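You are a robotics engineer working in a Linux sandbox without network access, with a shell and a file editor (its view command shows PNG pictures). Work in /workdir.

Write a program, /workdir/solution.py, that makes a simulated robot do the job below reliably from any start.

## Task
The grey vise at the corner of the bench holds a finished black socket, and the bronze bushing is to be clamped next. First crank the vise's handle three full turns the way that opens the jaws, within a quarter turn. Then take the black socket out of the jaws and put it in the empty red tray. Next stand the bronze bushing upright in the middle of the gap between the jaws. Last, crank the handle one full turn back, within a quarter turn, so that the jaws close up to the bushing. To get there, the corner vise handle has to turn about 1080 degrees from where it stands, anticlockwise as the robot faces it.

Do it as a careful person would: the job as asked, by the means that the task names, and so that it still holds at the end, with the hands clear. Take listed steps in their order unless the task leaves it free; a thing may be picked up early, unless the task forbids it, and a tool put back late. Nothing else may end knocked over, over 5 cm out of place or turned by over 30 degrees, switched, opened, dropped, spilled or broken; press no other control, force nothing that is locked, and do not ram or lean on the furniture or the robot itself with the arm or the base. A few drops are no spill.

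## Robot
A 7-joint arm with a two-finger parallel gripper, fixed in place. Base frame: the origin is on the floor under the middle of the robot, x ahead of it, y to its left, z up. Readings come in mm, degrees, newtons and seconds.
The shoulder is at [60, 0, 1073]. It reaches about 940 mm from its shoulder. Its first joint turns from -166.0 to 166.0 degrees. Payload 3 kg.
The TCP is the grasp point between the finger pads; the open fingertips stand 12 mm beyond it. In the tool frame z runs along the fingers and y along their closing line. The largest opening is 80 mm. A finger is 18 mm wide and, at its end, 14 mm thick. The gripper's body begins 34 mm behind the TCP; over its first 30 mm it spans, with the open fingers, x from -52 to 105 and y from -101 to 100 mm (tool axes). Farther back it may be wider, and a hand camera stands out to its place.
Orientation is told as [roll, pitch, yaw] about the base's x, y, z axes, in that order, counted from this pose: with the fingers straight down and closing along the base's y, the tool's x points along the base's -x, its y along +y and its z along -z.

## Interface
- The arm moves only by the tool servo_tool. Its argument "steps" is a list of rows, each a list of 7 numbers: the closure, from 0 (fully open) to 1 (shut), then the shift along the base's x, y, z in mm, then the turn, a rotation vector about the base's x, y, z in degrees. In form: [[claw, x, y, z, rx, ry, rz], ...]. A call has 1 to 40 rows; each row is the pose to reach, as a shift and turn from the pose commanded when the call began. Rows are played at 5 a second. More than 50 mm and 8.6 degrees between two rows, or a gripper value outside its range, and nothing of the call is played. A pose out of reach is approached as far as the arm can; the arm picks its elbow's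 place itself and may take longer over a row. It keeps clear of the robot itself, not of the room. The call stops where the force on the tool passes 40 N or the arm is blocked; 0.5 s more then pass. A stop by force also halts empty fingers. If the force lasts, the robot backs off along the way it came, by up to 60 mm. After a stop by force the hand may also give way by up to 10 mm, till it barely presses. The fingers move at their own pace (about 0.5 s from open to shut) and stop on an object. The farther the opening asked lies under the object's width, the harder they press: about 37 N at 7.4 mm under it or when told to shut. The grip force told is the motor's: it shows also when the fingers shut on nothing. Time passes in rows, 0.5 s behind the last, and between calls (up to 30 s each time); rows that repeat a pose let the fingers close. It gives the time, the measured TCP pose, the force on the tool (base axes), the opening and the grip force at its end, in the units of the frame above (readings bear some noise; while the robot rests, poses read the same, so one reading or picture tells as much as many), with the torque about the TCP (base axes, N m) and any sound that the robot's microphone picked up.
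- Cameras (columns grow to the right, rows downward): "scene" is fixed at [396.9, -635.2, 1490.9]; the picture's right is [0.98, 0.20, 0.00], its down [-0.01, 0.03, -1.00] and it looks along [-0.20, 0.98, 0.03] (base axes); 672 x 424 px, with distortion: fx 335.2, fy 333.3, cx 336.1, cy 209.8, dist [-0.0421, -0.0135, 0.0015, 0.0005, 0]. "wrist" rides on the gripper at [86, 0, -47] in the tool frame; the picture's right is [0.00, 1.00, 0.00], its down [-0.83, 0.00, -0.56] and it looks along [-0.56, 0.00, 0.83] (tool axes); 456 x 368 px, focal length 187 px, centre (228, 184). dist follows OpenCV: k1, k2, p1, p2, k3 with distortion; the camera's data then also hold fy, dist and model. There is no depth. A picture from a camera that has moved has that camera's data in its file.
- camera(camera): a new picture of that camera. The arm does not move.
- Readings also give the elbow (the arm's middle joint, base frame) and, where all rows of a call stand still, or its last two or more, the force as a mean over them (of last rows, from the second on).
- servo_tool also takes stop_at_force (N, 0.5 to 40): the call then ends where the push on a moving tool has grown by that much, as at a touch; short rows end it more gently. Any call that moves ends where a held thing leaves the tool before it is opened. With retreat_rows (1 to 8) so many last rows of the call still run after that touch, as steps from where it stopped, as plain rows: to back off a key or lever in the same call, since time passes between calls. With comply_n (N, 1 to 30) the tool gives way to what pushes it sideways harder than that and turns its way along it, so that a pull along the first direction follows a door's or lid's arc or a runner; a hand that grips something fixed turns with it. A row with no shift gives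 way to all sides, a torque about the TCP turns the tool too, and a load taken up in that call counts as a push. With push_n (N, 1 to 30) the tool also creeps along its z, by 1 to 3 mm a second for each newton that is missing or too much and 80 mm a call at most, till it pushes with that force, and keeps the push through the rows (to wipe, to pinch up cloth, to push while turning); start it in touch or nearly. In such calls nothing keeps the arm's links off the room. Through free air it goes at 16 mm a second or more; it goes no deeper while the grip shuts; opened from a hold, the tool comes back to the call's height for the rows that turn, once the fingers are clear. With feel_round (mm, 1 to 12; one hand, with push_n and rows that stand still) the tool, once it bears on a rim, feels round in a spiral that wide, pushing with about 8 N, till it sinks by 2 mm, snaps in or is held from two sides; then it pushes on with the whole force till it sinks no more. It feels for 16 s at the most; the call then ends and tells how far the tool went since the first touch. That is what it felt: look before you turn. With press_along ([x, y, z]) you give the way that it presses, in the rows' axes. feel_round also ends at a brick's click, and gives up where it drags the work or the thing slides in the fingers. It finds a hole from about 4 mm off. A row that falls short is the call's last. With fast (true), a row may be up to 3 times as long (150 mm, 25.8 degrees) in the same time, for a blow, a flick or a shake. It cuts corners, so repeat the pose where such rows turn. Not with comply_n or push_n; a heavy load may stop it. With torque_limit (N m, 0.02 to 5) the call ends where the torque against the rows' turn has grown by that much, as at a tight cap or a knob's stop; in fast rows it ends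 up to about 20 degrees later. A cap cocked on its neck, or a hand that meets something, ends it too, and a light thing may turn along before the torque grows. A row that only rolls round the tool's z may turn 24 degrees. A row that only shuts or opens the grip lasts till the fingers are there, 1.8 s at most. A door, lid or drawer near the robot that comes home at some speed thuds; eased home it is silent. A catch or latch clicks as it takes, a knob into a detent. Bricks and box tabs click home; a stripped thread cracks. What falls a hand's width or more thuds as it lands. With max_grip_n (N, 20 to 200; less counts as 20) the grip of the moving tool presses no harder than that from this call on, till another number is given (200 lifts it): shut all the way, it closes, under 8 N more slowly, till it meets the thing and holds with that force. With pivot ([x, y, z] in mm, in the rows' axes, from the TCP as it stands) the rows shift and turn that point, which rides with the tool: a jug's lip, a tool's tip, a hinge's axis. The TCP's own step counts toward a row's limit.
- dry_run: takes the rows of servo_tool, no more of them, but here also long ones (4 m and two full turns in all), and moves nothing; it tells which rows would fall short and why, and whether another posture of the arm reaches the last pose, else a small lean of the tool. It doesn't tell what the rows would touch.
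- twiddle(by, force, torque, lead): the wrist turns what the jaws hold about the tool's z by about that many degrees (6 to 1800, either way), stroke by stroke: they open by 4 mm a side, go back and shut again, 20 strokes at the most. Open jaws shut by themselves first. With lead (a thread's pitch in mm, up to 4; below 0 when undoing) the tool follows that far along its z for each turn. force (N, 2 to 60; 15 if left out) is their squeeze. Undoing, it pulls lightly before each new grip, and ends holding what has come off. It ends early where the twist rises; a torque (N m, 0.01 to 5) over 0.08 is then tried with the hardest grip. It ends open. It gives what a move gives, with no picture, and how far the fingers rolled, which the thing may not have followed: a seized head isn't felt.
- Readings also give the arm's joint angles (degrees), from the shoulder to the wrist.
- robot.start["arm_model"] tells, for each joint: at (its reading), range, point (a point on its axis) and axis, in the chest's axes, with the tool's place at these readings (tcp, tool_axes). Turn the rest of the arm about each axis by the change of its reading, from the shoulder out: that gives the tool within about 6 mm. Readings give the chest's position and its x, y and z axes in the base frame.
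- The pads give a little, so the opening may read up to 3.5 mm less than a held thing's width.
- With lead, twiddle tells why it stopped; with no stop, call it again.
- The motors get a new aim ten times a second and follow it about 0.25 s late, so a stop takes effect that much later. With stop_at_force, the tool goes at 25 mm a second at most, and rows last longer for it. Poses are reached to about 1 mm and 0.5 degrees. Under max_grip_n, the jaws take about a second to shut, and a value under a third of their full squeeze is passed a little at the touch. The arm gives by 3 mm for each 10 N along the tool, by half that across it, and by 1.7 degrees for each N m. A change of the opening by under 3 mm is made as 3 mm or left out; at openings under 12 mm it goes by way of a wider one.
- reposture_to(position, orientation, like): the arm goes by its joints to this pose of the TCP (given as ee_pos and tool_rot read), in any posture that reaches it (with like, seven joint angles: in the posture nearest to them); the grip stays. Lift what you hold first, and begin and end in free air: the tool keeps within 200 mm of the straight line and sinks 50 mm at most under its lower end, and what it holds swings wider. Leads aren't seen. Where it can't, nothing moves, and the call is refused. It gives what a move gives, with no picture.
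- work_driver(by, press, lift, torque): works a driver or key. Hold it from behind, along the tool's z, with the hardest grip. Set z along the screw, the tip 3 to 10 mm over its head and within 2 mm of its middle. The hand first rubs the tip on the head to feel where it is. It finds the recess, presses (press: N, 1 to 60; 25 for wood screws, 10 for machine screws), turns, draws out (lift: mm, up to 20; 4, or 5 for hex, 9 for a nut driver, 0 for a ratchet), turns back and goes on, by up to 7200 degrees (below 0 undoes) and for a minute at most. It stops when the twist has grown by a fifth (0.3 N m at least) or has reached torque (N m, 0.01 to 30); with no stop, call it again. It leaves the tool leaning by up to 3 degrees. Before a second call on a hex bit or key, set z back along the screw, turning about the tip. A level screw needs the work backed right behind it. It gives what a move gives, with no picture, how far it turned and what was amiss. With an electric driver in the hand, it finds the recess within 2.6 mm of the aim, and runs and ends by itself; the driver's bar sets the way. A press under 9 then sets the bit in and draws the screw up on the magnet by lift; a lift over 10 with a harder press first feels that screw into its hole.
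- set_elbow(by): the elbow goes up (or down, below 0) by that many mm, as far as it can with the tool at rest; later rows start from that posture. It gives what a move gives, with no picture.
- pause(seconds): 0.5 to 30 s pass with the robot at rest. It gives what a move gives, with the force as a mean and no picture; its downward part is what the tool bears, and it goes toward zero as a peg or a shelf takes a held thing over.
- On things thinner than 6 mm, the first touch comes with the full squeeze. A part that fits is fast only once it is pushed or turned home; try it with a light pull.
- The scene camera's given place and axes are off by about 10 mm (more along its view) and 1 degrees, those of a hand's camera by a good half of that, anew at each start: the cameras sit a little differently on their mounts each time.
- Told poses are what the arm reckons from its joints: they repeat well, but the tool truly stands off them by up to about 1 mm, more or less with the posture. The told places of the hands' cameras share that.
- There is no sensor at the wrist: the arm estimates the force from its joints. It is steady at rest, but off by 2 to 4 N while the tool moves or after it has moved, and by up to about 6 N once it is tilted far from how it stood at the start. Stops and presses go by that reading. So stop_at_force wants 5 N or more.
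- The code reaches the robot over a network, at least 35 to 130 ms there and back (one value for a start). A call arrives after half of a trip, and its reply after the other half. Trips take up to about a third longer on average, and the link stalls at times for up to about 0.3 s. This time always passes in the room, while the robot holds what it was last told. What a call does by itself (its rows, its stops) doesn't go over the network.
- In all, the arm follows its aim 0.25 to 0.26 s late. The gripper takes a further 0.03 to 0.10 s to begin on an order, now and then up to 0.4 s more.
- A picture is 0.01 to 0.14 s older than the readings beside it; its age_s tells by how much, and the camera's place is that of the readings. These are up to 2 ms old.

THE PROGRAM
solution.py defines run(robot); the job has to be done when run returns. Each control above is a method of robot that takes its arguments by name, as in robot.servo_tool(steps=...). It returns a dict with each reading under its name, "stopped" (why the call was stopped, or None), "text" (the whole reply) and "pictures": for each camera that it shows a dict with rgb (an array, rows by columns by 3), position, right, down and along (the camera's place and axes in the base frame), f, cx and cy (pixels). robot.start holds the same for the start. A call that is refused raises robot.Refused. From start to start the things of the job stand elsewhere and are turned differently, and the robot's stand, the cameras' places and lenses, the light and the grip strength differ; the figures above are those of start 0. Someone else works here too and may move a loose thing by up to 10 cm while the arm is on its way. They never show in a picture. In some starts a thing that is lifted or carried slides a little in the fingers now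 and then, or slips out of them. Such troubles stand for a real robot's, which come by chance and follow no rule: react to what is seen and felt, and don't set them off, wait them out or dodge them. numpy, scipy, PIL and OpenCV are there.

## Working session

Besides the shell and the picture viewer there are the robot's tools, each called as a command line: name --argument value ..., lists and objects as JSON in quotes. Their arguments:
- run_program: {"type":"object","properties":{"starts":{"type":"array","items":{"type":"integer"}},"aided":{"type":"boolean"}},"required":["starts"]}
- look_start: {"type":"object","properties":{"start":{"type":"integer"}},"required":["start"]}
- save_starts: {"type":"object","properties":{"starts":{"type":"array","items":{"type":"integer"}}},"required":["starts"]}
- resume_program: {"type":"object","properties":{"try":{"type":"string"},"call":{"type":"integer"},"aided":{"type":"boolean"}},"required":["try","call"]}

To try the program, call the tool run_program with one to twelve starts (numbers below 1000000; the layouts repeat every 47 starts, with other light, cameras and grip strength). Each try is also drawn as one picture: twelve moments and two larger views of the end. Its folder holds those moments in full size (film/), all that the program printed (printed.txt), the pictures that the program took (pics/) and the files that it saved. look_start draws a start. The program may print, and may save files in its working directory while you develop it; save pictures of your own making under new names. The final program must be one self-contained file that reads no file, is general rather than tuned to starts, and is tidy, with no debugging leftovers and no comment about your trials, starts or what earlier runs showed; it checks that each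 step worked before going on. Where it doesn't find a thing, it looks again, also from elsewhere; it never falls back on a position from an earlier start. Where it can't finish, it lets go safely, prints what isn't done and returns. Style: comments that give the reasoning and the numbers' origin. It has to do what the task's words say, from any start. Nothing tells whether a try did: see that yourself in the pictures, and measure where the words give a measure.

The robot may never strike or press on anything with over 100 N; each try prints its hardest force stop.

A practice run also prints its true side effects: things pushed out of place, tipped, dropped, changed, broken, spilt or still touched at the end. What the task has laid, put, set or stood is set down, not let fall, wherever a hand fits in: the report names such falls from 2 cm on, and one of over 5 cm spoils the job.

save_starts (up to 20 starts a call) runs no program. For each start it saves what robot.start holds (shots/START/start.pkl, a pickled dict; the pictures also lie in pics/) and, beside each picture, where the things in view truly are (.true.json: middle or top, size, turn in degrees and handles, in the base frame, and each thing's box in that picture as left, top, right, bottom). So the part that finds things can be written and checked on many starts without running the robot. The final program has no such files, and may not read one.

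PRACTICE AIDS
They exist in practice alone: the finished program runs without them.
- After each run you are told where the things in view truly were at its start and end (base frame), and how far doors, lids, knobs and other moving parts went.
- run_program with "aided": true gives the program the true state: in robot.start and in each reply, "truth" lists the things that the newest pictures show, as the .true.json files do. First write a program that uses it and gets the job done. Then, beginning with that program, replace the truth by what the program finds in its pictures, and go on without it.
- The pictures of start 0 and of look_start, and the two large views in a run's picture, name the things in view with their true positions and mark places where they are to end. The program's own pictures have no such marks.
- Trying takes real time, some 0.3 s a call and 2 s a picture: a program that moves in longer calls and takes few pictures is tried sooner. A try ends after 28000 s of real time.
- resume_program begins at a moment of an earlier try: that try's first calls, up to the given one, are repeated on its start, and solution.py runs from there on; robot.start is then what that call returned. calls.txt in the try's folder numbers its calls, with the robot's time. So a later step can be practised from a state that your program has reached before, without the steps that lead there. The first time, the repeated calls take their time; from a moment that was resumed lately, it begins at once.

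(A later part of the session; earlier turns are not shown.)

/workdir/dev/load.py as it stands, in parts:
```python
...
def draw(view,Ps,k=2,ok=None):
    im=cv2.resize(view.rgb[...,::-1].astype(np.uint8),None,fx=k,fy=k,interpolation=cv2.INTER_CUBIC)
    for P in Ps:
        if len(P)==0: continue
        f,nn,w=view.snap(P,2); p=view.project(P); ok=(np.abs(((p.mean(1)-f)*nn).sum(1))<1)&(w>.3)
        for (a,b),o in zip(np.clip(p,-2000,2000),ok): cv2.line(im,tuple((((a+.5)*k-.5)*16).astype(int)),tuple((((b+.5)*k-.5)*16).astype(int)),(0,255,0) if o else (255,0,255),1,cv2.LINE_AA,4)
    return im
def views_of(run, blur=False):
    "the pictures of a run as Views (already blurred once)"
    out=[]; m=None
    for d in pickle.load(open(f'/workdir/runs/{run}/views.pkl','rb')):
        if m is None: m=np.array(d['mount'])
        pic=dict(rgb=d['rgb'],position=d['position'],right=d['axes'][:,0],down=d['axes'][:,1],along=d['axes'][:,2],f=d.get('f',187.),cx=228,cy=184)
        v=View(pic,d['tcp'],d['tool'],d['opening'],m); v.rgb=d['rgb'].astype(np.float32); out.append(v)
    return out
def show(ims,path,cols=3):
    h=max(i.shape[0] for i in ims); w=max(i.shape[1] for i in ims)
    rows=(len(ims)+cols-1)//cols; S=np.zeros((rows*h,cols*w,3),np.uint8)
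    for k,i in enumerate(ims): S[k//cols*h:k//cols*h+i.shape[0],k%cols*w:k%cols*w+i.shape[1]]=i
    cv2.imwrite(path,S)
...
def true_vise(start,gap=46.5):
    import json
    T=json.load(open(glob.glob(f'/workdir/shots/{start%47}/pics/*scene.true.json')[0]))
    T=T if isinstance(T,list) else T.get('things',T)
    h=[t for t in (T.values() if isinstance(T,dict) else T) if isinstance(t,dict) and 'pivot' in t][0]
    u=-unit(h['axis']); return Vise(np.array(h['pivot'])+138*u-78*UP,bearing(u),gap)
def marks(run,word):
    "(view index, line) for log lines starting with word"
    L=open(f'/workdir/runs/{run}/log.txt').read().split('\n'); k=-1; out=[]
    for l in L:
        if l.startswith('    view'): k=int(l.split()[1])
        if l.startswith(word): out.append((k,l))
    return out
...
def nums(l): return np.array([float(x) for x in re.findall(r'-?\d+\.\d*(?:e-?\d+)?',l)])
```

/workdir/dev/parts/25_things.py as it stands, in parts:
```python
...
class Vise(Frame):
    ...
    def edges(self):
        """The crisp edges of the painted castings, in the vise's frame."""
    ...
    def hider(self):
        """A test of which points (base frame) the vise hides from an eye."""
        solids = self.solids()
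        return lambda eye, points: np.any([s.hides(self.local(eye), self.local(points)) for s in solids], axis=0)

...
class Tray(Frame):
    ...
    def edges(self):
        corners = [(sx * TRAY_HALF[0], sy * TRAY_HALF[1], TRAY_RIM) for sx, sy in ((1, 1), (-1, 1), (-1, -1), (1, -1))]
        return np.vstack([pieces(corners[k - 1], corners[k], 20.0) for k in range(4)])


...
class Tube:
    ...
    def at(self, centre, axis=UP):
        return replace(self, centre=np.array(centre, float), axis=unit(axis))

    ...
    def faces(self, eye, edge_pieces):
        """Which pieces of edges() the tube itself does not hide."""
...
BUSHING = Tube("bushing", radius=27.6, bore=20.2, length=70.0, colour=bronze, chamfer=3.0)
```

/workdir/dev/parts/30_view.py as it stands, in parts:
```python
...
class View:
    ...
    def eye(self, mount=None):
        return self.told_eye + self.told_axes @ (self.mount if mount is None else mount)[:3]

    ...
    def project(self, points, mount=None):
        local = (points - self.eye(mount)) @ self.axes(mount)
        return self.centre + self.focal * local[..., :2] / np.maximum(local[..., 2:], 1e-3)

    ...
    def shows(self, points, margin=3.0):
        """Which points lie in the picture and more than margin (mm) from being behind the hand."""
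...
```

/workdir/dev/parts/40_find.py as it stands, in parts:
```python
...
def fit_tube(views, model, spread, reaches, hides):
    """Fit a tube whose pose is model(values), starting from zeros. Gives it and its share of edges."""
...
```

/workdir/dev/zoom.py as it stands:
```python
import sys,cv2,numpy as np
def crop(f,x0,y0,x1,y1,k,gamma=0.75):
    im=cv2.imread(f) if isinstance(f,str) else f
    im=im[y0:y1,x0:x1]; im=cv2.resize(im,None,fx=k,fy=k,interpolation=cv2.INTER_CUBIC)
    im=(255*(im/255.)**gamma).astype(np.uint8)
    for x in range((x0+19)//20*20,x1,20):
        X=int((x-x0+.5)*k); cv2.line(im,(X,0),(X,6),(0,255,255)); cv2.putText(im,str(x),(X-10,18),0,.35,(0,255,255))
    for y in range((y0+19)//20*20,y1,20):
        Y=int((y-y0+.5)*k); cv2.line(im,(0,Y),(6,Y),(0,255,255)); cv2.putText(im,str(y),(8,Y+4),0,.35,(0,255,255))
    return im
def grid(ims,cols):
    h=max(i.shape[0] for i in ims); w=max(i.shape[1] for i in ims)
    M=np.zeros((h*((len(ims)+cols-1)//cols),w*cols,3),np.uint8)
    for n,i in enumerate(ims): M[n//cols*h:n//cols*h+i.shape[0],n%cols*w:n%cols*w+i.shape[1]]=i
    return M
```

run_program --starts '[0,5,7,8,11,16,32,34,3,9,10,12]'

```text
start 0: the program ran to its end; ended at 337 s after 164 calls; force stops 0; side effects: none; picture: runs/012_start0/film.png
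truly, at the start (base frame, mm): corner vise handle middle [313.0, 623.0, 962.0], turned to 2790.0 degrees (shut 0.0, open 5760.0); impact socket middle [400.0, 711.0, 1035.0], turned 45.0 degrees; scrap tray top [693.0, 580.0, 904.0], turned 135.0 degrees; bronze bushing middle [554.0, 641.0, 935.0], turned 0.0 degrees
truly, at the end (base frame, mm): corner vise handle middle [304.0, 615.0, 962.0], turned to 3511.3 degrees (shut 0.0, open 5760.0); impact socket middle [693.0, 576.0, 941.0], turned 42.0 degrees; scrap tray top [693.0, 580.0, 904.0], turned 135.0 degrees; bronze bushing middle [399.0, 709.0, 1033.0], turned -60.0 degrees; corner vise jaw middle [374.0, 685.0, 999.0], slid to 58.5 (shut 0.0, open 96.0); scrap tray middle [693.0, 580.0, 925.0], turned 135.0 degrees; combination wrench middle [642.0, 887.0, 904.0], turned -29.0 degrees; screwdriver middle [719.0, 795.0, 914.0], turned 156.0 degrees; chrome socket middle [750.0, 881.0, 935.0], turned -67.0 degrees
truly, parts that move: corner vise handle turns from 0 (shut) to 5760 (open) degrees: 2790 at the start, 2790 to 3872.8 on the way, 3511.3 at the end; corner vise jaw slides from 0 (shut) to 96 (open) mm: 46.5 at the start, 46.5 to 64.5 on the way, 58.5 at the end
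Done.

start 5: the program ran to its end; ended at 344 s after 164 calls; force stops 0; side effects: none; picture: runs/012_start5/film.png
truly, at the start (base frame, mm): corner vise handle middle [313.0, 623.0, 962.0], turned to 2790.0 degrees (shut 0.0, open 5760.0); impact socket middle [404.0, 709.0, 1035.0], turned -159.0 degrees; scrap tray top [693.0, 580.0, 904.0], turned 135.0 degrees; bronze bushing middle [552.0, 622.0, 935.0], turned 45.0 degrees; corner vise jaws top [402.0, 713.0, 1000.0], turned 45.0 degrees
truly, at the end (base frame, mm): corner vise handle middle [304.0, 615.0, 962.0], turned to 3511.2 degrees (shut 0.0, open 5760.0); impact socket middle [692.0, 576.0, 941.0], turned -162.0 degrees; scrap tray top [693.0, 580.0, 904.0], turned 135.0 degrees; bronze bushing middle [399.0, 710.0, 1033.0], turned -29.0 degrees; corner vise jaws top [402.0, 713.0, 1000.0], turned 45.0 degrees; corner vise jaw middle [374.0, 685.0, 999.0], slid to 58.5 (shut 0.0, open 96.0); scrap tray middle [693.0, 580.0, 925.0], turned 135.0 degrees; combination wrench middle [642.0, 887.0, 904.0], turned -29.0 degrees; screwdriver middle [719.0, 795.0, 914.0], turned 156.0 degrees; chrome socket middle [750.0, 881.0, 935.0], turned -67.0 degrees
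truly, parts that move: corner vise handle turns from 0 (shut) to 5760 (open) degrees: 2790 at the start, 2790 to 3870.5 on the way, 3511.2 at the end; corner vise jaw slides from 0 (shut) to 96 (open) mm: 46.5 at the start, 46.5 to 64.5 on the way, 58.5 at the end
Done.

start 7: the program ran to its end; ended at 329 s after 164 calls; force stops 0; side effects: none; picture: runs/012_start7/film.png
truly, at the start (base frame, mm): corner vise handle middle [712.0, 220.0, 962.0], turned to 2790.0 degrees (shut 0.0, open 5760.0); impact socket middle [835.0, 220.0, 1035.0], turned 0.0 degrees; scrap tray top [926.0, -71.0, 904.0], turned 91.0 degrees; bronze bushing middle [891.0, 57.0, 935.0], turned -87.0 degrees
truly, at the end (base frame, mm): corner vise handle middle [700.0, 220.0, 962.0], turned to 3509.6 degrees (shut 0.0, open 5760.0); impact socket middle [923.0, -71.0, 941.0], turned -5.0 degrees; scrap tray top [926.0, -71.0, 904.0], turned 91.0 degrees; bronze bushing middle [834.0, 220.0, 1033.0], turned -143.0 degrees; corner vise jaws top [838.0, 220.0, 1000.0], turned 0.0 degrees; corner vise jaw middle [799.0, 220.0, 999.0], slid to 58.5 (shut 0.0, open 96.0); scrap tray middle [926.0, -71.0, 925.0], turned 91.0 degrees; combination wrench middle [1132.0, 173.0, 904.0], turned -74.0 degrees; screwdriver middle [1121.0, 54.0, 914.0], turned 111.0 degrees; chrome socket middle [1203.0, 93.0, 935.0], turned -112.0 degrees
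truly, parts that move: corner vise handle turns from 0 (shut) to 5760 (open) degrees: 2790 at the start, 2789.5 to 3869.7 on the way, 3509.6 at the end; corner vise jaw slides from 0 (shut) to 96 (open) mm: 46.5 at the start, 46.5 to 64.5 on the way, 58.5 at the end
Done.

start 8: the program ran to its end; ended at 302 s after 145 calls; force stops 0; side effects: none; picture: runs/012_start8/film.png
truly, at the start (base frame, mm): corner vise handle middle [348.0, 659.0, 962.0], turned to 2790.0 degrees (shut 0.0, open 5760.0); impact socket middle [435.0, 746.0, 1035.0], turned 45.0 degrees; scrap tray top [741.0, 530.0, 904.0], turned 36.0 degrees; bronze bushing middle [587.0, 676.0, 935.0], turned 51.0 degrees; corner vise jaw middle [418.0, 729.0, 999.0], slid to 46.5 (shut 0.0, open 96.0)
truly, at the end (base frame, mm): impact socket middle [743.0, 531.0, 941.0], turned 38.0 degrees; scrap tray top [741.0, 530.0, 904.0], turned 36.0 degrees; bronze bushing middle [587.0, 676.0, 935.0], turned 51.0 degrees; corner vise jaws top [437.0, 748.0, 1000.0], turned 45.0 degrees; corner vise jaw middle [405.0, 716.0, 999.0], slid to 64.5 (shut 0.0, open 96.0); scrap tray middle [741.0, 530.0, 925.0], turned 36.0 degrees; screwdriver middle [755.0, 830.0, 914.0], turned 156.0 degrees; combination wrench middle [678.0, 923.0, 904.0], turned -29.0 degrees; hex bolt middle [880.0, 597.0, 913.0], turned 99.0 degrees; chrome socket middle [785.0, 917.0, 935.0], turned -67.0 degrees; elbow fitting middle [730.0, 971.0, 918.0], turned 22.0 degrees; rusty bolt middle [895.0, 818.0, 913.0], turned -77.0 degrees; brake cleaner can middle [723.0, 1038.0, 999.0], turned -55.0 degrees; worn milling tooth middle [964.0, 829.0, 922.0], turned -124.0 degrees; elbow fitting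 middle [917.0, 916.0, 913.0], turned 91.0 degrees; hex nut middle [659.0, 1079.0, 907.0], turned 37.0 degrees
truly, parts that move: corner vise handle turns from 0 (shut) to 5760 (open) degrees: 2790 at the start, 2789.8 to 3869.9 on the way, 3869.9 at the end; corner vise jaw slides from 0 (shut) to 96 (open) mm: 46.5 at the start, 46.5 to 64.5 on the way, 64.5 at the end
Not done: the bushing does not stand in the gap

start 11: the program ran to its end; ended at 343 s after 168 calls; force stops 0; side effects: none; picture: runs/012_start11/film.png
truly, at the start (base frame, mm): corner vise handle middle [313.0, 623.0, 962.0], turned to 2790.0 degrees (shut 0.0, open 5760.0); impact socket middle [409.0, 704.0, 1035.0], turned -131.0 degrees; scrap tray top [693.0, 580.0, 904.0], turned 135.0 degrees; bronze bushing middle [552.0, 622.0, 935.0], turned 45.0 degrees; corner vise jaws top [402.0, 713.0, 1000.0], turned 45.0 degrees
truly, at the end (base frame, mm): corner vise handle middle [304.0, 615.0, 962.0], turned to 3509.7 degrees (shut 0.0, open 5760.0); impact socket middle [692.0, 576.0, 941.0], turned -133.0 degrees; scrap tray top [693.0, 580.0, 904.0], turned 135.0 degrees; bronze bushing middle [399.0, 711.0, 1033.0], turned -30.0 degrees; corner vise jaws top [402.0, 713.0, 1000.0], turned 45.0 degrees; corner vise jaw middle [374.0, 685.0, 999.0], slid to 58.5 (shut 0.0, open 96.0); scrap tray middle [693.0, 580.0, 925.0], turned 135.0 degrees; combination wrench middle [642.0, 887.0, 904.0], turned -29.0 degrees; screwdriver middle [719.0, 795.0, 914.0], turned 156.0 degrees; chrome socket middle [750.0, 881.0, 935.0], turned -67.0 degrees
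truly, parts that move: corner vise handle turns from 0 (shut) to 5760 (open) degrees: 2790 at the start, 2789.8 to 3869.9 on the way, 3509.7 at the end; corner vise jaw slides from 0 (shut) to 96 (open) mm: 46.5 at the start, 46.5 to 64.5 on the way, 58.5 at the end
Done.

start 16: the program ran to its end; ended at 336 s after 168 calls; force stops 0; side effects: none; picture: runs/012_start16/film.png
truly, at the start (base frame, mm): corner vise handle middle [348.0, 659.0, 962.0], turned to 2790.0 degrees (shut 0.0, open 5760.0); impact socket middle [435.0, 746.0, 1035.0], turned 45.0 degrees; scrap tray top [728.0, 615.0, 904.0], turned 135.0 degrees; bronze bushing middle [564.0, 667.0, 935.0], turned -25.0 degrees
truly, at the end (base frame, mm): corner vise handle middle [339.0, 650.0, 962.0], turned to 3510.0 degrees (shut 0.0, open 5760.0); impact socket middle [708.0, 592.0, 941.0], turned 43.0 degrees; scrap tray top [728.0, 615.0, 904.0], turned 135.0 degrees; bronze bushing middle [434.0, 745.0, 1033.0], turned -78.0 degrees; corner vise jaw middle [409.0, 720.0, 999.0], slid to 58.5 (shut 0.0, open 96.0); scrap tray middle [728.0, 615.0, 925.0], turned 135.0 degrees; combination wrench middle [678.0, 923.0, 904.0], turned -29.0 degrees; screwdriver middle [755.0, 830.0, 914.0], turned 156.0 degrees; chrome socket middle [785.0, 917.0, 935.0], turned -67.0 degrees
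truly, parts that move: corner vise handle turns from 0 (shut) to 5760 (open) degrees: 2790 at the start, 2790 to 3869.5 on the way, 3510 at the end; corner vise jaw slides from 0 (shut) to 96 (open) mm: 46.5 at the start, 46.5 to 64.5 on the way, 58.5 at the end
Done.

start 32: the program ran to its end; ended at 375 s after 179 calls; force stops 0; side effects: none; picture: runs/012_start32/film.png
truly, at the start (base frame, mm): corner vise handle middle [712.0, 170.0, 962.0], turned to 2790.0 degrees (shut 0.0, open 5760.0); impact socket middle [839.0, 164.0, 1036.0], turned 19.0 degrees; scrap tray top [950.0, -130.0, 904.0], turned 90.0 degrees; bronze bushing middle [889.0, 23.0, 935.0], turned 153.0 degrees
truly, at the end (base frame, mm): corner vise handle middle [700.0, 170.0, 962.0], turned to 3510.1 degrees (shut 0.0, open 5760.0); impact socket middle [932.0, -133.0, 941.0], turned 10.0 degrees; scrap tray top [950.0, -130.0, 904.0], turned 90.0 degrees; bronze bushing middle [834.0, 170.0, 1033.0], turned 114.0 degrees; corner vise jaw middle [799.0, 170.0, 999.0], slid to 58.5 (shut 0.0, open 96.0); scrap tray middle [950.0, -130.0, 925.0], turned 90.0 degrees; combination wrench middle [1132.0, 123.0, 904.0], turned -74.0 degrees; screwdriver middle [1121.0, 4.0, 914.0], turned 111.0 degrees; chrome socket middle [1203.0, 43.0, 935.0], turned -112.0 degrees
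truly, parts that move: corner vise handle turns from 0 (shut) to 5760 (open) degrees: 2790 at the start, 2790 to 3870.1 on the way, 3510.1 at the end; corner vise jaw slides from 0 (shut) to 96 (open) mm: 46.5 at the start, 46.5 to 64.5 on the way, 58.5 at the end
Done.

start 34: the program ran to its end; ended at 347 s after 164 calls; force stops 0; side effects: none; picture: runs/012_start34/film.png
truly, at the start (base frame, mm): corner vise handle middle [348.0, 659.0, 962.0], turned to 2790.0 degrees (shut 0.0, open 5760.0); impact socket middle [435.0, 746.0, 1035.0], turned 45.0 degrees; scrap tray top [728.0, 615.0, 904.0], turned 135.0 degrees; bronze bushing middle [593.0, 665.0, 935.0], turned -60.0 degrees
truly, at the end (base frame, mm): corner vise handle middle [339.0, 650.0, 962.0], turned to 3510.5 degrees (shut 0.0, open 5760.0); impact socket middle [707.0, 592.0, 941.0], turned 42.0 degrees; scrap tray top [728.0, 615.0, 904.0], turned 135.0 degrees; bronze bushing middle [434.0, 745.0, 1033.0], turned -103.0 degrees; corner vise jaw middle [409.0, 720.0, 999.0], slid to 58.5 (shut 0.0, open 96.0); scrap tray middle [728.0, 615.0, 925.0], turned 135.0 degrees; combination wrench middle [678.0, 923.0, 904.0], turned -29.0 degrees; screwdriver middle [754.0, 830.0, 914.0], turned 156.0 degrees; chrome socket middle [785.0, 917.0, 935.0], turned -67.0 degrees
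truly, parts that move: corner vise handle turns from 0 (shut) to 5760 (open) degrees: 2790 at the start, 2790 to 3870.3 on the way, 3510.5 at the end; corner vise jaw slides from 0 (shut) to 96 (open) mm: 46.5 at the start, 46.5 to 64.5 on the way, 58.5 at the end
Done.

start 3: the program ran to its end; ended at 361 s after 175 calls; force stops 0; side effects: none; picture: runs/012_start3/film.png
truly, at the start (base frame, mm): corner vise handle middle [312.0, 623.0, 962.0], turned to 2790.0 degrees (shut 0.0, open 5760.0); impact socket middle [400.0, 711.0, 1035.0], turned 45.0 degrees; scrap tray top [693.0, 580.0, 904.0], turned 135.0 degrees; bronze bushing middle [544.0, 639.0, 935.0], turned 75.0 degrees; corner vise jaws top [402.0, 713.0, 1000.0], turned 45.0 degrees
truly, at the end (base frame, mm): corner vise handle middle [304.0, 615.0, 962.0], turned to 3510.8 degrees (shut 0.0, open 5760.0); impact socket middle [693.0, 576.0, 941.0], turned 42.0 degrees; scrap tray top [693.0, 580.0, 904.0], turned 135.0 degrees; bronze bushing middle [398.0, 709.0, 1033.0], turned 23.0 degrees; corner vise jaws top [402.0, 713.0, 1000.0], turned 45.0 degrees; corner vise jaw middle [374.0, 685.0, 999.0], slid to 58.5 (shut 0.0, open 96.0); scrap tray middle [693.0, 580.0, 925.0], turned 135.0 degrees; combination wrench middle [642.0, 887.0, 904.0], turned -29.0 degrees; screwdriver middle [719.0, 795.0, 914.0], turned 156.0 degrees; chrome socket middle [750.0, 881.0, 935.0], turned -67.0 degrees
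truly, parts that move: corner vise handle turns from 0 (shut) to 5760 (open) degrees: 2790 at the start, 2790 to 3871.2 on the way, 3510.8 at the end; corner vise jaw slides from 0 (shut) to 96 (open) mm: 46.5 at the start, 46.5 to 64.5 on the way, 58.5 at the end
Done.

start 9: the program ran to its end; ended at 334 s after 164 calls; force stops 0; side effects: none; picture: runs/012_start9/film.png
truly, at the start (base frame, mm): corner vise handle middle [624.0, -312.0, 962.0], turned to 2790.0 degrees (shut 0.0, open 5760.0); impact socket middle [711.0, -400.0, 1035.0], turned -45.0 degrees; scrap tray top [580.0, -693.0, 904.0], turned 45.0 degrees; bronze bushing middle [635.0, -568.0, 935.0], turned 133.0 degrees; corner vise jaws top [713.0, -401.0, 1000.0], turned -45.0 degrees; corner vise jaw middle [694.0, -382.0, 999.0], slid to 46.5 (shut 0.0, open 96.0)
truly, at the end (base frame, mm): corner vise handle middle [615.0, -304.0, 962.0], turned to 3510.3 degrees (shut 0.0, open 5760.0); impact socket middle [581.0, -691.0, 941.0], turned -53.0 degrees; scrap tray top [580.0, -693.0, 904.0], turned 45.0 degrees; bronze bushing middle [710.0, -398.0, 1033.0], turned 58.0 degrees; corner vise jaws top [713.0, -401.0, 1000.0], turned -45.0 degrees; corner vise jaw middle [685.0, -374.0, 999.0], slid to 58.5 (shut 0.0, open 96.0); scrap tray middle [580.0, -693.0, 925.0], turned 45.0 degrees; combination wrench middle [888.0, -642.0, 904.0], turned -119.0 degrees; screwdriver middle [795.0, -719.0, 914.0], turned 66.0 degrees; chrome socket middle [882.0, -749.0, 935.0], turned -157.0 degrees
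truly, parts that move: corner vise handle turns from 0 (shut) to 5760 (open) degrees: 2790 at the start, 2790 to 3870.6 on the way, 3510.3 at the end; corner vise jaw slides from 0 (shut) to 96 (open) mm: 46.5 at the start, 46.5 to 64.5 on the way, 58.5 at the end
Done.

start 10: the program ran to its end; ended at 326 s after 166 calls; force stops 0; side effects: none; picture: runs/012_start10/film.png
truly, at the start (base frame, mm): corner vise handle middle [662.0, 220.0, 962.0], turned to 2790.0 degrees (shut 0.0, open 5760.0); impact socket middle [785.0, 220.0, 1035.0], turned 0.0 degrees; scrap tray top [900.0, -80.0, 904.0], turned 90.0 degrees; bronze bushing middle [833.0, 76.0, 935.0], turned -102.0 degrees; corner vise jaw middle [761.0, 220.0, 999.0], slid to 46.5 (shut 0.0, open 96.0)
truly, at the end (base frame, mm): corner vise handle middle [650.0, 220.0, 962.0], turned to 3509.8 degrees (shut 0.0, open 5760.0); impact socket middle [896.0, -81.0, 941.0], turned -6.0 degrees; scrap tray top [900.0, -80.0, 904.0], turned 90.0 degrees; bronze bushing middle [785.0, 220.0, 1033.0], turned -168.0 degrees; corner vise jaw middle [749.0, 220.0, 999.0], slid to 58.5 (shut 0.0, open 96.0); scrap tray middle [900.0, -80.0, 925.0], turned 90.0 degrees; combination wrench middle [1082.0, 173.0, 904.0], turned -74.0 degrees; screwdriver middle [1071.0, 54.0, 914.0], turned 111.0 degrees; chrome socket middle [1153.0, 93.0, 935.0], turned -112.0 degrees
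truly, parts that move: corner vise handle turns from 0 (shut) to 5760 (open) degrees: 2790 at the start, 2789.3 to 3869.3 on the way, 3509.8 at the end; corner vise jaw slides from 0 (shut) to 96 (open) mm: 46.5 at the start, 46.5 to 64.5 on the way, 58.5 at the end
Done.

start 12: the program ran to its end; ended at 327 s after 166 calls; force stops 0; side effects: none; picture: runs/012_start12/film.png
truly, at the start (base frame, mm): corner vise handle middle [662.0, 220.0, 962.0], turned to 2790.0 degrees (shut 0.0, open 5760.0); impact socket middle [785.0, 220.0, 1035.0], turned 0.0 degrees; scrap tray top [900.0, -80.0, 904.0], turned 90.0 degrees; bronze bushing middle [832.0, 75.0, 935.0], turned -105.0 degrees
truly, at the end (base frame, mm): corner vise handle middle [650.0, 220.0, 962.0], turned to 3510.8 degrees (shut 0.0, open 5760.0); impact socket middle [890.0, -79.0, 941.0], turned -5.0 degrees; scrap tray top [900.0, -80.0, 904.0], turned 90.0 degrees; bronze bushing middle [784.0, 220.0, 1033.0], turned -171.0 degrees; corner vise jaws top [788.0, 220.0, 1000.0], turned 0.0 degrees; corner vise jaw middle [749.0, 220.0, 999.0], slid to 58.5 (shut 0.0, open 96.0); scrap tray middle [900.0, -80.0, 925.0], turned 90.0 degrees; combination wrench middle [1082.0, 173.0, 904.0], turned -74.0 degrees; screwdriver middle [1071.0, 54.0, 914.0], turned 111.0 degrees; chrome socket middle [1153.0, 93.0, 935.0], turned -112.0 degrees
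truly, parts that move: corner vise handle turns from 0 (shut) to 5760 (open) degrees: 2790 at the start, 2790 to 3872 on the way, 3510.8 at the end; corner vise jaw slides from 0 (shut) to 96 (open) mm: 46.5 at the start, 46.5 to 64.5 on the way, 58.5 at the end
Done.
```

```bash
cd /workdir/runs; for d in 011_start{2,4,13} 012_*; do echo $d $(stat -c %y $d/solution.py | cut -c12-19) $(stat -c %y $d/log.txt | cut -c12-19) $(stat -c %y $d/film.png | cut -c12-19) $(ls $d/pics/*.png | wc -l); done; for s in 8 11 16 32 3; do echo == $s; grep -v '^    ' 012_start$s/log.txt | sed -n '/^gap/,$p' | grep -v "^knob\|^tray\|^gap" | cut -c1-130; done
```

```text
011_start2 13:21:51 14:50:01 00:00:00 44
011_start4 13:21:51 14:33:30 00:00:00 31
011_start13 13:25:11 14:47:35 00:00:00 31
012_start0 15:01:20 16:32:09 00:00:00 31
012_start10 15:02:48 16:08:20 00:00:00 32
012_start11 15:02:33 18:00:10 00:00:00 33
012_start12 15:01:07 16:42:59 00:00:00 32
012_start16 15:02:27 16:41:07 00:00:00 33
012_start3 15:01:03 16:32:16 00:00:00 34
012_start32 15:03:58 17:03:12 00:00:00 34
012_start34 15:04:09 16:37:27 00:00:00 31
012_start5 15:04:26 16:59:33 00:00:00 31
012_start7 15:01:06 16:56:49 00:00:00 31
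012_start8 15:02:32 16:02:43 00:00:00 30
012_start9 15:04:06 16:21:57 00:00:00 31
== 8
in tray None
located bushing [586.47 676.1  934.23] [  31.84 -156.85   -0.02]
located socket [ 421.82  734.03 1034.99] [-43.52   0.58  98.24]
pick [ 421.82  734.03 1034.99] [ 421.49  732.67 1035.65]
held [15.05 -0.2  21.  ] [-0.43 -0.   -0.9 ] (array([16.68, -0.05, 18.86]), array([-0.4 ,  0.  , -0.92]))
set down [-0.35  0.58  0.34] stopped in row 11: the force on the tool changed by as much as was asked; the commanded pose now lies
in tray [ 0.66 -1.77  4.12]
located bushing [586.31 676.25 934.34] [  31.83 -156.63    0.09]
pick [586.31 676.25 934.34] None
located bushing [586.39 676.1  934.33] [  31.78 -156.79    0.08]
pick [586.39 676.1  934.33] None
located bushing [586.36 676.3  934.3 ] [  31.91 -156.63    0.05]
pick [586.36 676.3  934.3 ] None
located bushing [586.63 676.22 934.34] [  32.04 -156.88    0.09]
pick [586.63 676.22 934.34] None
located bushing [586.41 676.28 934.31] [  31.92 -156.67    0.06]
pick [586.41 676.28 934.31] None
== 11
in tray None
located bushing [551.54 622.38 934.27] [  18.76 -170.08    0.01]
located socket [ 396.24  691.67 1034.95] [-42.08 -11.29  98.19]
pick [ 396.24  691.67 1034.95] [ 395.91  690.85 1035.8 ]
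held [ 9.85 -0.19 19.36] [-0.38 -0.   -0.92] (array([11.56, -0.07, 17.84]), array([-0.37, -0.  , -0.93]))
set down [0.66 0.34 0.19] stopped in row 11: the force on the tool changed by as much as was asked; the commanded pose now lies on
in tray [-2.05 -1.84  4.12]
located bushing [552.   622.26 934.36] [  19.01 -170.49    0.1 ]
pick [552.   622.26 934.36] [552.12 622.26 935.04]
held [ 3.78  0.38 16.93] [-0.21  0.   -0.98] (array([ 3.02, -0.41, 16.74]), array([-0.21, -0.  , -0.98]))
held [ 3.02 -0.41 16.74] [-0.21 -0.   -0.98] (array([ 3.06, -0.19, 16.88]), array([-0.21, -0.  , -0.98]))
set down [ 0.17 -0.11  0.09] stopped in row 10: the force on the tool changed by as much as was asked; the commanded pose now lies
located bushing [ 395.07  706.94 1032.68] [-32.12   0.34  98.42]
located bushing [ 398.85  711.1  1032.72] [-26.51   0.61  98.46]
== 16
in tray None
located bushing [564.95 667.82 935.11] [  10.2  -146.99    0.12]
located socket [ 422.75  733.77 1035.79] [-43.77   0.18  98.3 ]
pick [ 422.75  733.77 1035.79] [ 422.67  732.53 1036.55]
held [18.29  0.15 22.69] [-0.5   0.   -0.87] (array([19.1 , -0.12, 22.47]), array([-0.46,  0.  , -0.89]))
set down [ 0.23 -0.14  0.3 ] stopped in row 11: the force on the tool changed by as much as was asked; the commanded pose now lies
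in tray [-29.98  -0.3    4.1 ]
located bushing [564.78 667.67 935.12] [   9.98 -146.97    0.13]
pick [564.78 667.67 935.12] [565.23 667.51 935.4 ]
held [12.45  0.04 16.79] [-0.42 -0.01 -0.91] (array([13.03, -0.44, 15.93]), array([-0.41, -0.  , -0.91]))
held [13.03 -0.44 15.93] [-0.41 -0.   -0.91] (array([12.39, -0.6 , 16.61]), array([-0.42, -0.  , -0.91]))
set down [ 0.01 -0.34  0.24] stopped in row 10: the force on the tool changed by as much as was asked; the commanded pose now lies
located bushing [ 430.73  742.18 1033.37] [-32.18   0.48  98.38]
located bushing [ 434.4   745.7  1033.39] [-27.09   0.37  98.4 ]
== 32
in tray None
located bushing [889.04  23.18 934.54] [  27.77 -147.      0.01]
located socket [ 821.69  164.37 1035.38] [-39.5   -5.77  98.35]
pick [ 821.69  164.37 1035.38] [ 819.96  163.69 1035.8 ]
held [16.47  0.11 20.2 ] [-0.5  -0.   -0.87] (array([16.89,  0.21, 20.09]), array([-0.52, -0.  , -0.85]))
held [16.89  0.21 20.09] [-0.52 -0.   -0.85] (array([17.42,  0.11, 20.9 ]), array([-0.48,  0.  , -0.88]))
set down [-0.34  0.09  1.01] stopped in row 9: the force on the tool changed by as much as was asked; the commanded pose now lies 
in tray [-18.08  -1.93   4.08]
located bushing [889.12  23.27 934.6 ] [  27.85 -146.91    0.07]
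pick [889.12  23.27 934.6 ] None
located bushing [889.32  23.14 934.64] [  28.04 -147.04    0.11]
pick [889.32  23.14 934.64] [889.59  23.4  934.79]
held [ 4.35  0.08 16.09] [-0.3   0.   -0.96] (array([ 3.6 ,  0.02, 16.62]), array([-0.31, -0.01, -0.95]))
held [ 3.6   0.02 16.62] [-0.31 -0.01 -0.95] (array([ 4.25,  0.13, 15.98]), array([-0.3 ,  0.  , -0.95]))
set down [0.25 0.03 0.25] stopped in row 10: the force on the tool changed by as much as was asked; the commanded pose now lies on
located bushing [ 829.23  170.64 1032.98] [-31.96   0.5   98.45]
located bushing [ 834.71  170.49 1033.01] [-26.48   0.34  98.47]
== 3
in tray None
located bushing [545.78 638.3  934.4 ] [  25.78 -154.41    0.02]
located socket [ 387.37  699.13 1035.16] [-43.2    0.62  98.27]
pick [ 387.37  699.13 1035.16] [ 387.3   697.95 1036.  ]
held [12.05  0.46 18.65] [-0.38 -0.   -0.92] None
set down [ 0.45 -0.06  0.07] stopped in row 10: the force on the tool changed by as much as was asked; the commanded pose now lies
in tray [-0.98 -3.26  4.05]
located bushing [545.23 639.25 934.43] [  26.06 -153.35    0.05]
pick [545.23 639.25 934.43] None
located bushing [544.98 639.58 934.43] [  26.12 -152.95    0.04]
pick [544.98 639.58 934.43] [544.98 640.01 934.78]
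held [ 4.39  0.22 17.02] [-0.22  0.   -0.97] (array([ 4.17, -0.79, 16.21]), array([-0.22,  0.  , -0.98]))
held [ 4.17 -0.79 16.21] [-0.22  0.   -0.98] (array([ 1.76, -0.71, 18.55]), array([-0.26,  0.01, -0.97]))
set down [ 0.17 -0.18 -0.16] stopped in row 9: the force on the tool changed by as much as was asked; the commanded pose now lies 
located bushing [ 394.22  705.83 1032.79] [-33.62   0.51  98.41]
located bushing [ 398.52  709.98 1032.8 ] [-27.64   0.41  98.42]
```

```bash
cd /workdir/dev; cat > t2.py <<'EOF'
from load import *
ims=[]
for run in ('012_start8','012_start32','012_start3'):
    s=int(run.split('start')[1]); V=views_of(run); H=true_vise(s,64.5).hider()
    k,l=marks(run,'pick')[1]; v=V[k]; t=BUSHING.at(nums(l)[:3])
    f,sh=fit_tube([v],lambda x:t.at(t.centre+x),[4,4,.3],(4,3,2),H)
    P=f.edges(v.eye()); ok=f.faces(v.eye(),P)&v.shows(P).all(1); print(sh,ok.sum(),f.centre-t.centre)
    c=(v.project(t.top)*2).astype(int)
    ims.append(draw(v,[P[ok]],2)[max(0,c[1]-260):c[1]+130,c[0]-200:c[0]+200])
show(ims,'/tmp/a.png')
EOF
python3 t2.py
```

```text
0.9545454545454546 88 [0.5 0.2 0. ]
0.9772727272727273 88 [ 0.5 -0.1  0.4]
0.9555555555555556 90 [-0.3  0.6  0.5]
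```

View /tmp/a.png

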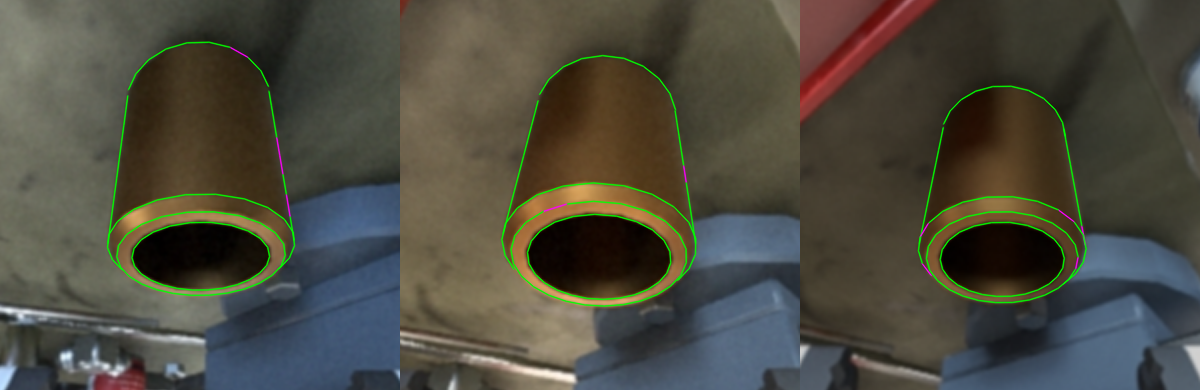

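```bash
cd /workdir/runs; for d in 010_start1 005_start1 007_start1; do echo $d $(stat -c %y $d/solution.py | cut -c12-19) $(stat -c %y $d/printed.txt $d/calls.txt | cut -c12-19) $(stat -c %y $d/log.txt 2>/dev/null| cut -c12-19); done; ls -l --time-style=full-iso 010_start1/pics/*.png | awk '{print substr($7,1,8), $9}' | sed 's/010_start1.pics.//' | tr '\n' ' '; echo; head -12 010_start1/calls.txt | cut -c1-160; uptime; free -g | head -2; grep -c . 010_start1/calls.txt
```

```text
010_start1 13:12:22 13:19:43 00:00:00 13:19:43
005_start1 11:49:51 11:50:32 00:00:00
007_start1 12:24:29 12:26:20 00:00:00
00:00:00 000_scene.png 00:00:00 000_wrist.png 00:00:00 006_wrist.png 00:00:00 008_wrist.png 00:00:00 011_wrist.png 00:00:00 013_wrist.png 00:00:00 015_wrist.png 00:00:00 020_wrist.png 00:00:00 022_wrist.png 00:00:00 025_wrist.png 00:00:00 030_wrist.png 00:00:00 032_wrist.png 00:00:00 088_wrist.png 00:00:00 090_wrist.png 00:00:00 095_wrist.png 00:00:00 097_wrist.png 00:00:00 099_wrist.png 00:00:00 106_wrist.png 00:00:00 115_wrist.png 00:00:00 128_wrist.png 00:00:00 130_wrist.png 00:00:00 136_wrist.png 00:00:00 142_wrist.png 00:00:00 146_wrist.png 00:00:00 159_wrist.png 00:00:00 163_wrist.png 00:00:00 165_wrist.png 00:00:00 189_wrist.png 00:00:00 191_wrist.png 00:00:00 196_wrist.png 00:00:00 198_wrist.png 
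1 1.4 s servo_tool
2 2.3 s servo_tool
3 7.1 s servo_tool
4 9.1 s servo_tool
5 9.2 s camera
6 10.8 s servo_tool
7 10.8 s camera
8 13.0 s servo_tool
9 13.1 s camera
10 14.9 s servo_tool
11 15.0 s camera
12 16.6 s servo_tool
 18:06:55 up  6:57,  0 users,  load average: 0.07, 0.03, 0.00
               total        used        free      shared  buff/cache   available
Mem:               3           0           3           0           0           3
164
```

```bash
cd /workdir/runs; grep -n "" 012_start0/log.txt | sed -n '/:gap/,$p' | sed 's/stopped in row \([0-9]*\): the force.*got/STOP\1/' | cut -c1-150 | head -75
```

```text
58:gap 64.1898586866511 64.09360610289558 0.944 1081.6539242508852
59:    t168.3 p[634.8, 534.4, 1232.4] e0.5 F[2.0, 0.2, 3.6] w46.4 g0.0 q[33, 24, 12, 75, -5, 46, -180]   
60:    view 14
61:tray Tray(origin=array([692.92, 577.87, 899.77]), yaw=np.float64(45.0))
62:in tray None
63:located bushing [554.32 639.66 934.79] [  33.93 -158.53    0.02]
64:located socket [ 387.51  697.32 1035.49] [-43.16   0.24  98.22]
65:    t170.5 p[570.3, 474.1, 1232.1] e0.5 F[1.9, -1.5, 3.8] w46.4 g0.2 q[30, 6, 14, 100, 0, 39, -182]   
66:    t176.3 p[570.6, 474.6, 1232.5] e0.7 F[2.4, 0.5, 2.8] w46.4 g0.0 q[38, 12, 6, 87, -1, 59, -1]   
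67:    t180.5 p[389.8, 699.9, 1117.5] e0.8 F[0.6, -0.2, 1.4] w67.3 g0.1 q[60, 29, 8, 77, -15, 53, 28]   
68:    view 15
69:pick [ 387.51  697.32 1035.49] [ 386.83  696.73 1036.33]
70:    t181.6 p[391.1, 700.4, 1090.5] e0.9 F[2.1, -1.2, 2.8] w67.3 g0.1 q[60, 30, 8, 80, -15, 50, 29]   
71:    t184.8 p[390.4, 700.3, 1056.4] e0.6 F[0.1, -0.1, 3.6] w67.3 g0.1 q[60, 32, 7, 82, -16, 46, 30] {'stop_at_force': 10.0}  
72:    t189.0 p[389.9, 700.6, 1157.6] e1.0 F[2.9, -1.1, -2.8] w44.0 g36.7 q[60, 30, 9, 71, -15, 60, 27]   
73:    t190.2 p[390.0, 700.5, 1157.7] e0.2 F[2.9, -1.2, -2.8] w44.0 g37.1 q[60, 30, 9, 71, -15, 60, 27]   
74:    t194.0 p[672.5, 556.5, 1157.9] e0.6 F[0.9, -2.0, -2.9] w44.0 g36.8 q[39, 45, 7, 45, -6, 67, 2]   
75:    t195.8 p[691.4, 574.8, 1072.6] e0.4 F[2.5, -0.1, -4.4] w44.0 g37.1 q[39, 54, 7, 43, -6, 62, 2]   
76:    view 16
77:held [11.88  0.05 17.95] [-0.38 -0.   -0.93] None
78:tray again Tray(origin=array([692.92, 577.87, 899.77]), yaw=np.float64(45.0)) Tray(origin=array([698.27, 583.76, 899.77]), yaw=np.float64(45.0))
79:    t197.6 p[695.8, 578.7, 1032.3] e0.3 F[1.4, -0.7, -3.3] w44.0 g37.3 q[39, 56, 6, 46, -6, 57, 2]   
80:    t201.0 p[696.5, 578.5, 968.2] e0.5 F[1.4, -1.0, -2.6] w44.0 g37.1 q[39, 58, 6, 52, -7, 49, 2] {'stop_at_force': 10.0}  
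81:    t203.6 p[696.2, 578.5, 962.8] e12.4 F[2.4, 0.0, 0.3] w44.0 g37.2 q[39, 58, 6, 52, -7, 48, 2] {'stop_at_force': 8.0} STOP10"]
82:set down [ 0.15 -0.08  0.42] STOP10 [2.4, 0.0, 0.3]
83:    t206.6 p[696.2, 578.1, 993.0] e0.4 F[0.8, -1.7, 2.1] w62.9 g0.1 q[39, 56, 7, 51, -6, 51, 2]   
84:    t207.6 p[695.6, 578.1, 1033.1] e0.7 F[4.1, 0.0, 2.3] w62.9 g0.1 q[39, 55, 7, 46, -6, 56, 2]   
85:    t210.8 p[601.5, 492.0, 1169.8] e0.6 F[-0.3, 0.1, 1.8] w79.9 g0.1 q[35, 19, 9, 86, -3, 53, 2]   
86:    t216.6 p[601.3, 492.4, 1169.4] e0.6 F[1.0, 0.7, 2.7] w79.9 g0.1 q[11, 16, 35, 99, -13, 33, -175]   
87:    t218.0 p[634.7, 534.1, 1231.2] e0.9 F[1.2, -1.7, 4.3] w79.9 g0.1 q[18, 27, 33, 75, -18, 47, -173]   
88:    view 17
89:tray Tray(origin=array([692.82, 578.07, 899.77]), yaw=np.float64(45.0))
90:in tray [-2.28 -2.07  4.12]
91:    t220.3 p[524.2, 609.2, 1152.9] e1.2 F[2.7, -0.7, 1.3] w79.9 g0.1 q[27, 24, 31, 90, -28, 37, -156]   
92:    view 18
93:located bushing [554.19 639.98 934.85] [  34.06 -158.21    0.08]
94:    t223.6 p[503.4, 581.4, 1169.2] e1.0 F[2.4, -0.1, 2.4] w79.9 g0.1 q[23, 16, 33, 98, -23, 35, -157]   
95:    t227.8 p[503.3, 581.5, 1169.3] e0.2 F[1.0, -0.8, 2.4] w79.9 g0.1 q[35, 31, 22, 64, -2, 78, -51]   
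96:    t231.1 p[554.1, 640.3, 1015.1] e0.4 F[0.4, -0.5, 1.4] w79.9 g0.1 q[41, 55, 20, 47, -6, 73, -52]   
97:    view 19
98:pick [554.19 639.98 934.85] [553.8 640.2 935.2]
99:    t232.2 p[554.2, 639.7, 986.6] e0.4 F[1.2, 0.3, 1.7] w79.9 g0.0 q[40, 54, 20, 52, -6, 68, -52]   
100:    t235.4 p[554.2, 640.6, 951.8] e0.6 F[1.6, 1.0, 1.6] w79.9 g0.0 q[40, 55, 19, 56, -6, 63, -52] {'stop_at_force': 10.0}  
101:    t238.4 p[554.4, 640.8, 981.9] e0.6 F[0.4, -1.0, -6.3] w54.1 g36.7 q[40, 55, 19, 52, -6, 67, -52]   
102:    view 20
103:held [ 3.97  0.31 16.89] [-0.21 -0.01 -0.98] (array([ 2.67,  0.42, 17.92]), array([-0.23, -0.  , -0.97]))
104:    t241.2 p[531.1, 610.6, 1153.2] e0.4 F[3.2, -0.7, -4.3] w54.1 g37.3 q[40, 44, 21, 45, -5, 84, -50]   
105:    t243.8 p[394.5, 703.5, 1151.9] e1.0 F[2.2, 0.0, -4.5] w54.1 g37.4 q[62, 38, 7, 55, -10, 75, 23]   
106:    t244.7 p[395.3, 704.2, 1153.2] e0.9 F[2.0, 0.1, -4.3] w54.1 g37.6 q[62, 39, 7, 53, -10, 76, 23]   
107:    view 21
108:held [ 2.67  0.42 17.92] [-0.23 -0.   -0.97] (array([ 2.56, -0.05, 17.29]), array([-0.22, -0.  , -0.98]))
109:    t245.9 p[393.8, 703.5, 1143.1] e1.3 F[-0.3, -1.1, -4.2] w54.1 g36.9 q[62, 39, 7, 55, -10, 75, 24]   
110:    t250.3 p[395.2, 704.6, 1054.9] e1.6 F[0.6, 0.1, -5.4] w54.1 g37.4 q[61, 38, 7, 68, -10, 62, 25] {'stop_at_force': 10.0}  
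111:    t252.8 p[394.7, 704.2, 1050.4] e12.2 F[2.6, -0.6, -1.8] w54.1 g37.1 q[61, 38, 7, 69, -10, 62, 25] {'stop_at_force': 8.0} STOP9"]
112:set down [0.2  0.06 0.19] STOP9 [2.6, -0.6, -1.8]
113:    t255.7 p[394.9, 703.8, 1080.2] e0.5 F[0.9, -0.4, 1.7] w75.0 g0.0 q[61, 38, 7, 65, -10, 66, 24]   
114:    t256.9 p[394.5, 704.8, 1120.5] e0.7 F[1.6, -0.8, -0.2] w75.0 g0.1 q[61, 39, 8, 58, -10, 72, 24]   
115:    t259.6 p[373.6, 660.6, 1169.6] e0.5 F[2.4, -0.4, 2.3] w80.1 g0.0 q[60, 26, 8, 72, -9, 71, 24]   
116:    t265.4 p[373.5, 661.1, 1170.2] e0.8 F[0.6, -1.6, 3.3] w80.1 g0.1 q[41, 16, 28, 96, -32, 40, -140]   
117:    t266.5 p[365.3, 674.2, 1151.7] e0.4 F[1.5, 1.9, 3.1] w80.1 g0.0 q[42, 19, 28, 95, -34, 39, -137]   
118:    view 22
119:located bushing [ 395.27  703.84 1033.16] [-33.07  -0.65  98.39]
120:    t268.6 p[213.4, 522.2, 1249.4] e0.5 F[1.6, -0.5, 4.0] w80.1 g0.0 q[47, -22, 27, 124, -9, 45, -146]   
121:    t272.1 p[213.0, 522.4, 1250.3] e0.6 F[0.4, 0.9, 4.1] w80.1 g0.1 q[91, -24, -9, 139, -122, 46, -53] reposture  
122:    t274.2 p[212.8, 521.7, 977.3] e0.6 F[1.6, 0.3, 3.5] w80.1 g0.1 q[89, 7, -3, 148, -136, 71, -17]   
123:    view 23
124:    t275.5 p[212.4, 521.7, 1038.0] e0.2 F[1.4, 0.2, 5.9] w80.1 g0.1 q[88, -2, -3, 148, -135, 65, -23]   
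125:    view 24
126:knob 1081.6539242508852 2.1269076938565945 0.6022727272727273
127:    t280.7 p[238.9, 545.0, 910.1] e0.5 F[1.0, 1.2, 5.9] w46.0 g0.1 q[92, 22, -8, 140, -139, 74, -12]   
128:    t283.7 p[277.6, 582.6, 909.2] e1.2 F[1.0, 0.2, 3.0] w46.0 g0.1 q[88, 26, -9, 132, -143, 70, -12] {'stop_at_force': 15.0}  
129:    t290.1 p[242.8, 620.0, 929.4] e0.4 F[2.1, -1.7, 3.0] w22.7 g1.0 q[85, 26, -2, 127, -138, 69, 28]   
130:    t297.7 p[242.2, 620.0, 928.7] e1.1 F[2.0, 0.6, 5.1] w46.4 g0.0 q[107, 29, -24, 126, -134, 63, -145]   
131:    t305.7 p[312.9, 553.3, 1026.5] e1.0 F[0.9, 0.6, 4.6] w22.4 g0.0 q[85, 7, -13, 138, -148, 58, 28]   
132:    t311.9 p[313.1, 554.1, 1025.6] e0.5 F[1.1, 2.2, 3.3] w46.4 g0.0 q[95, 8, -23, 138, -148, 58, -151]   
```

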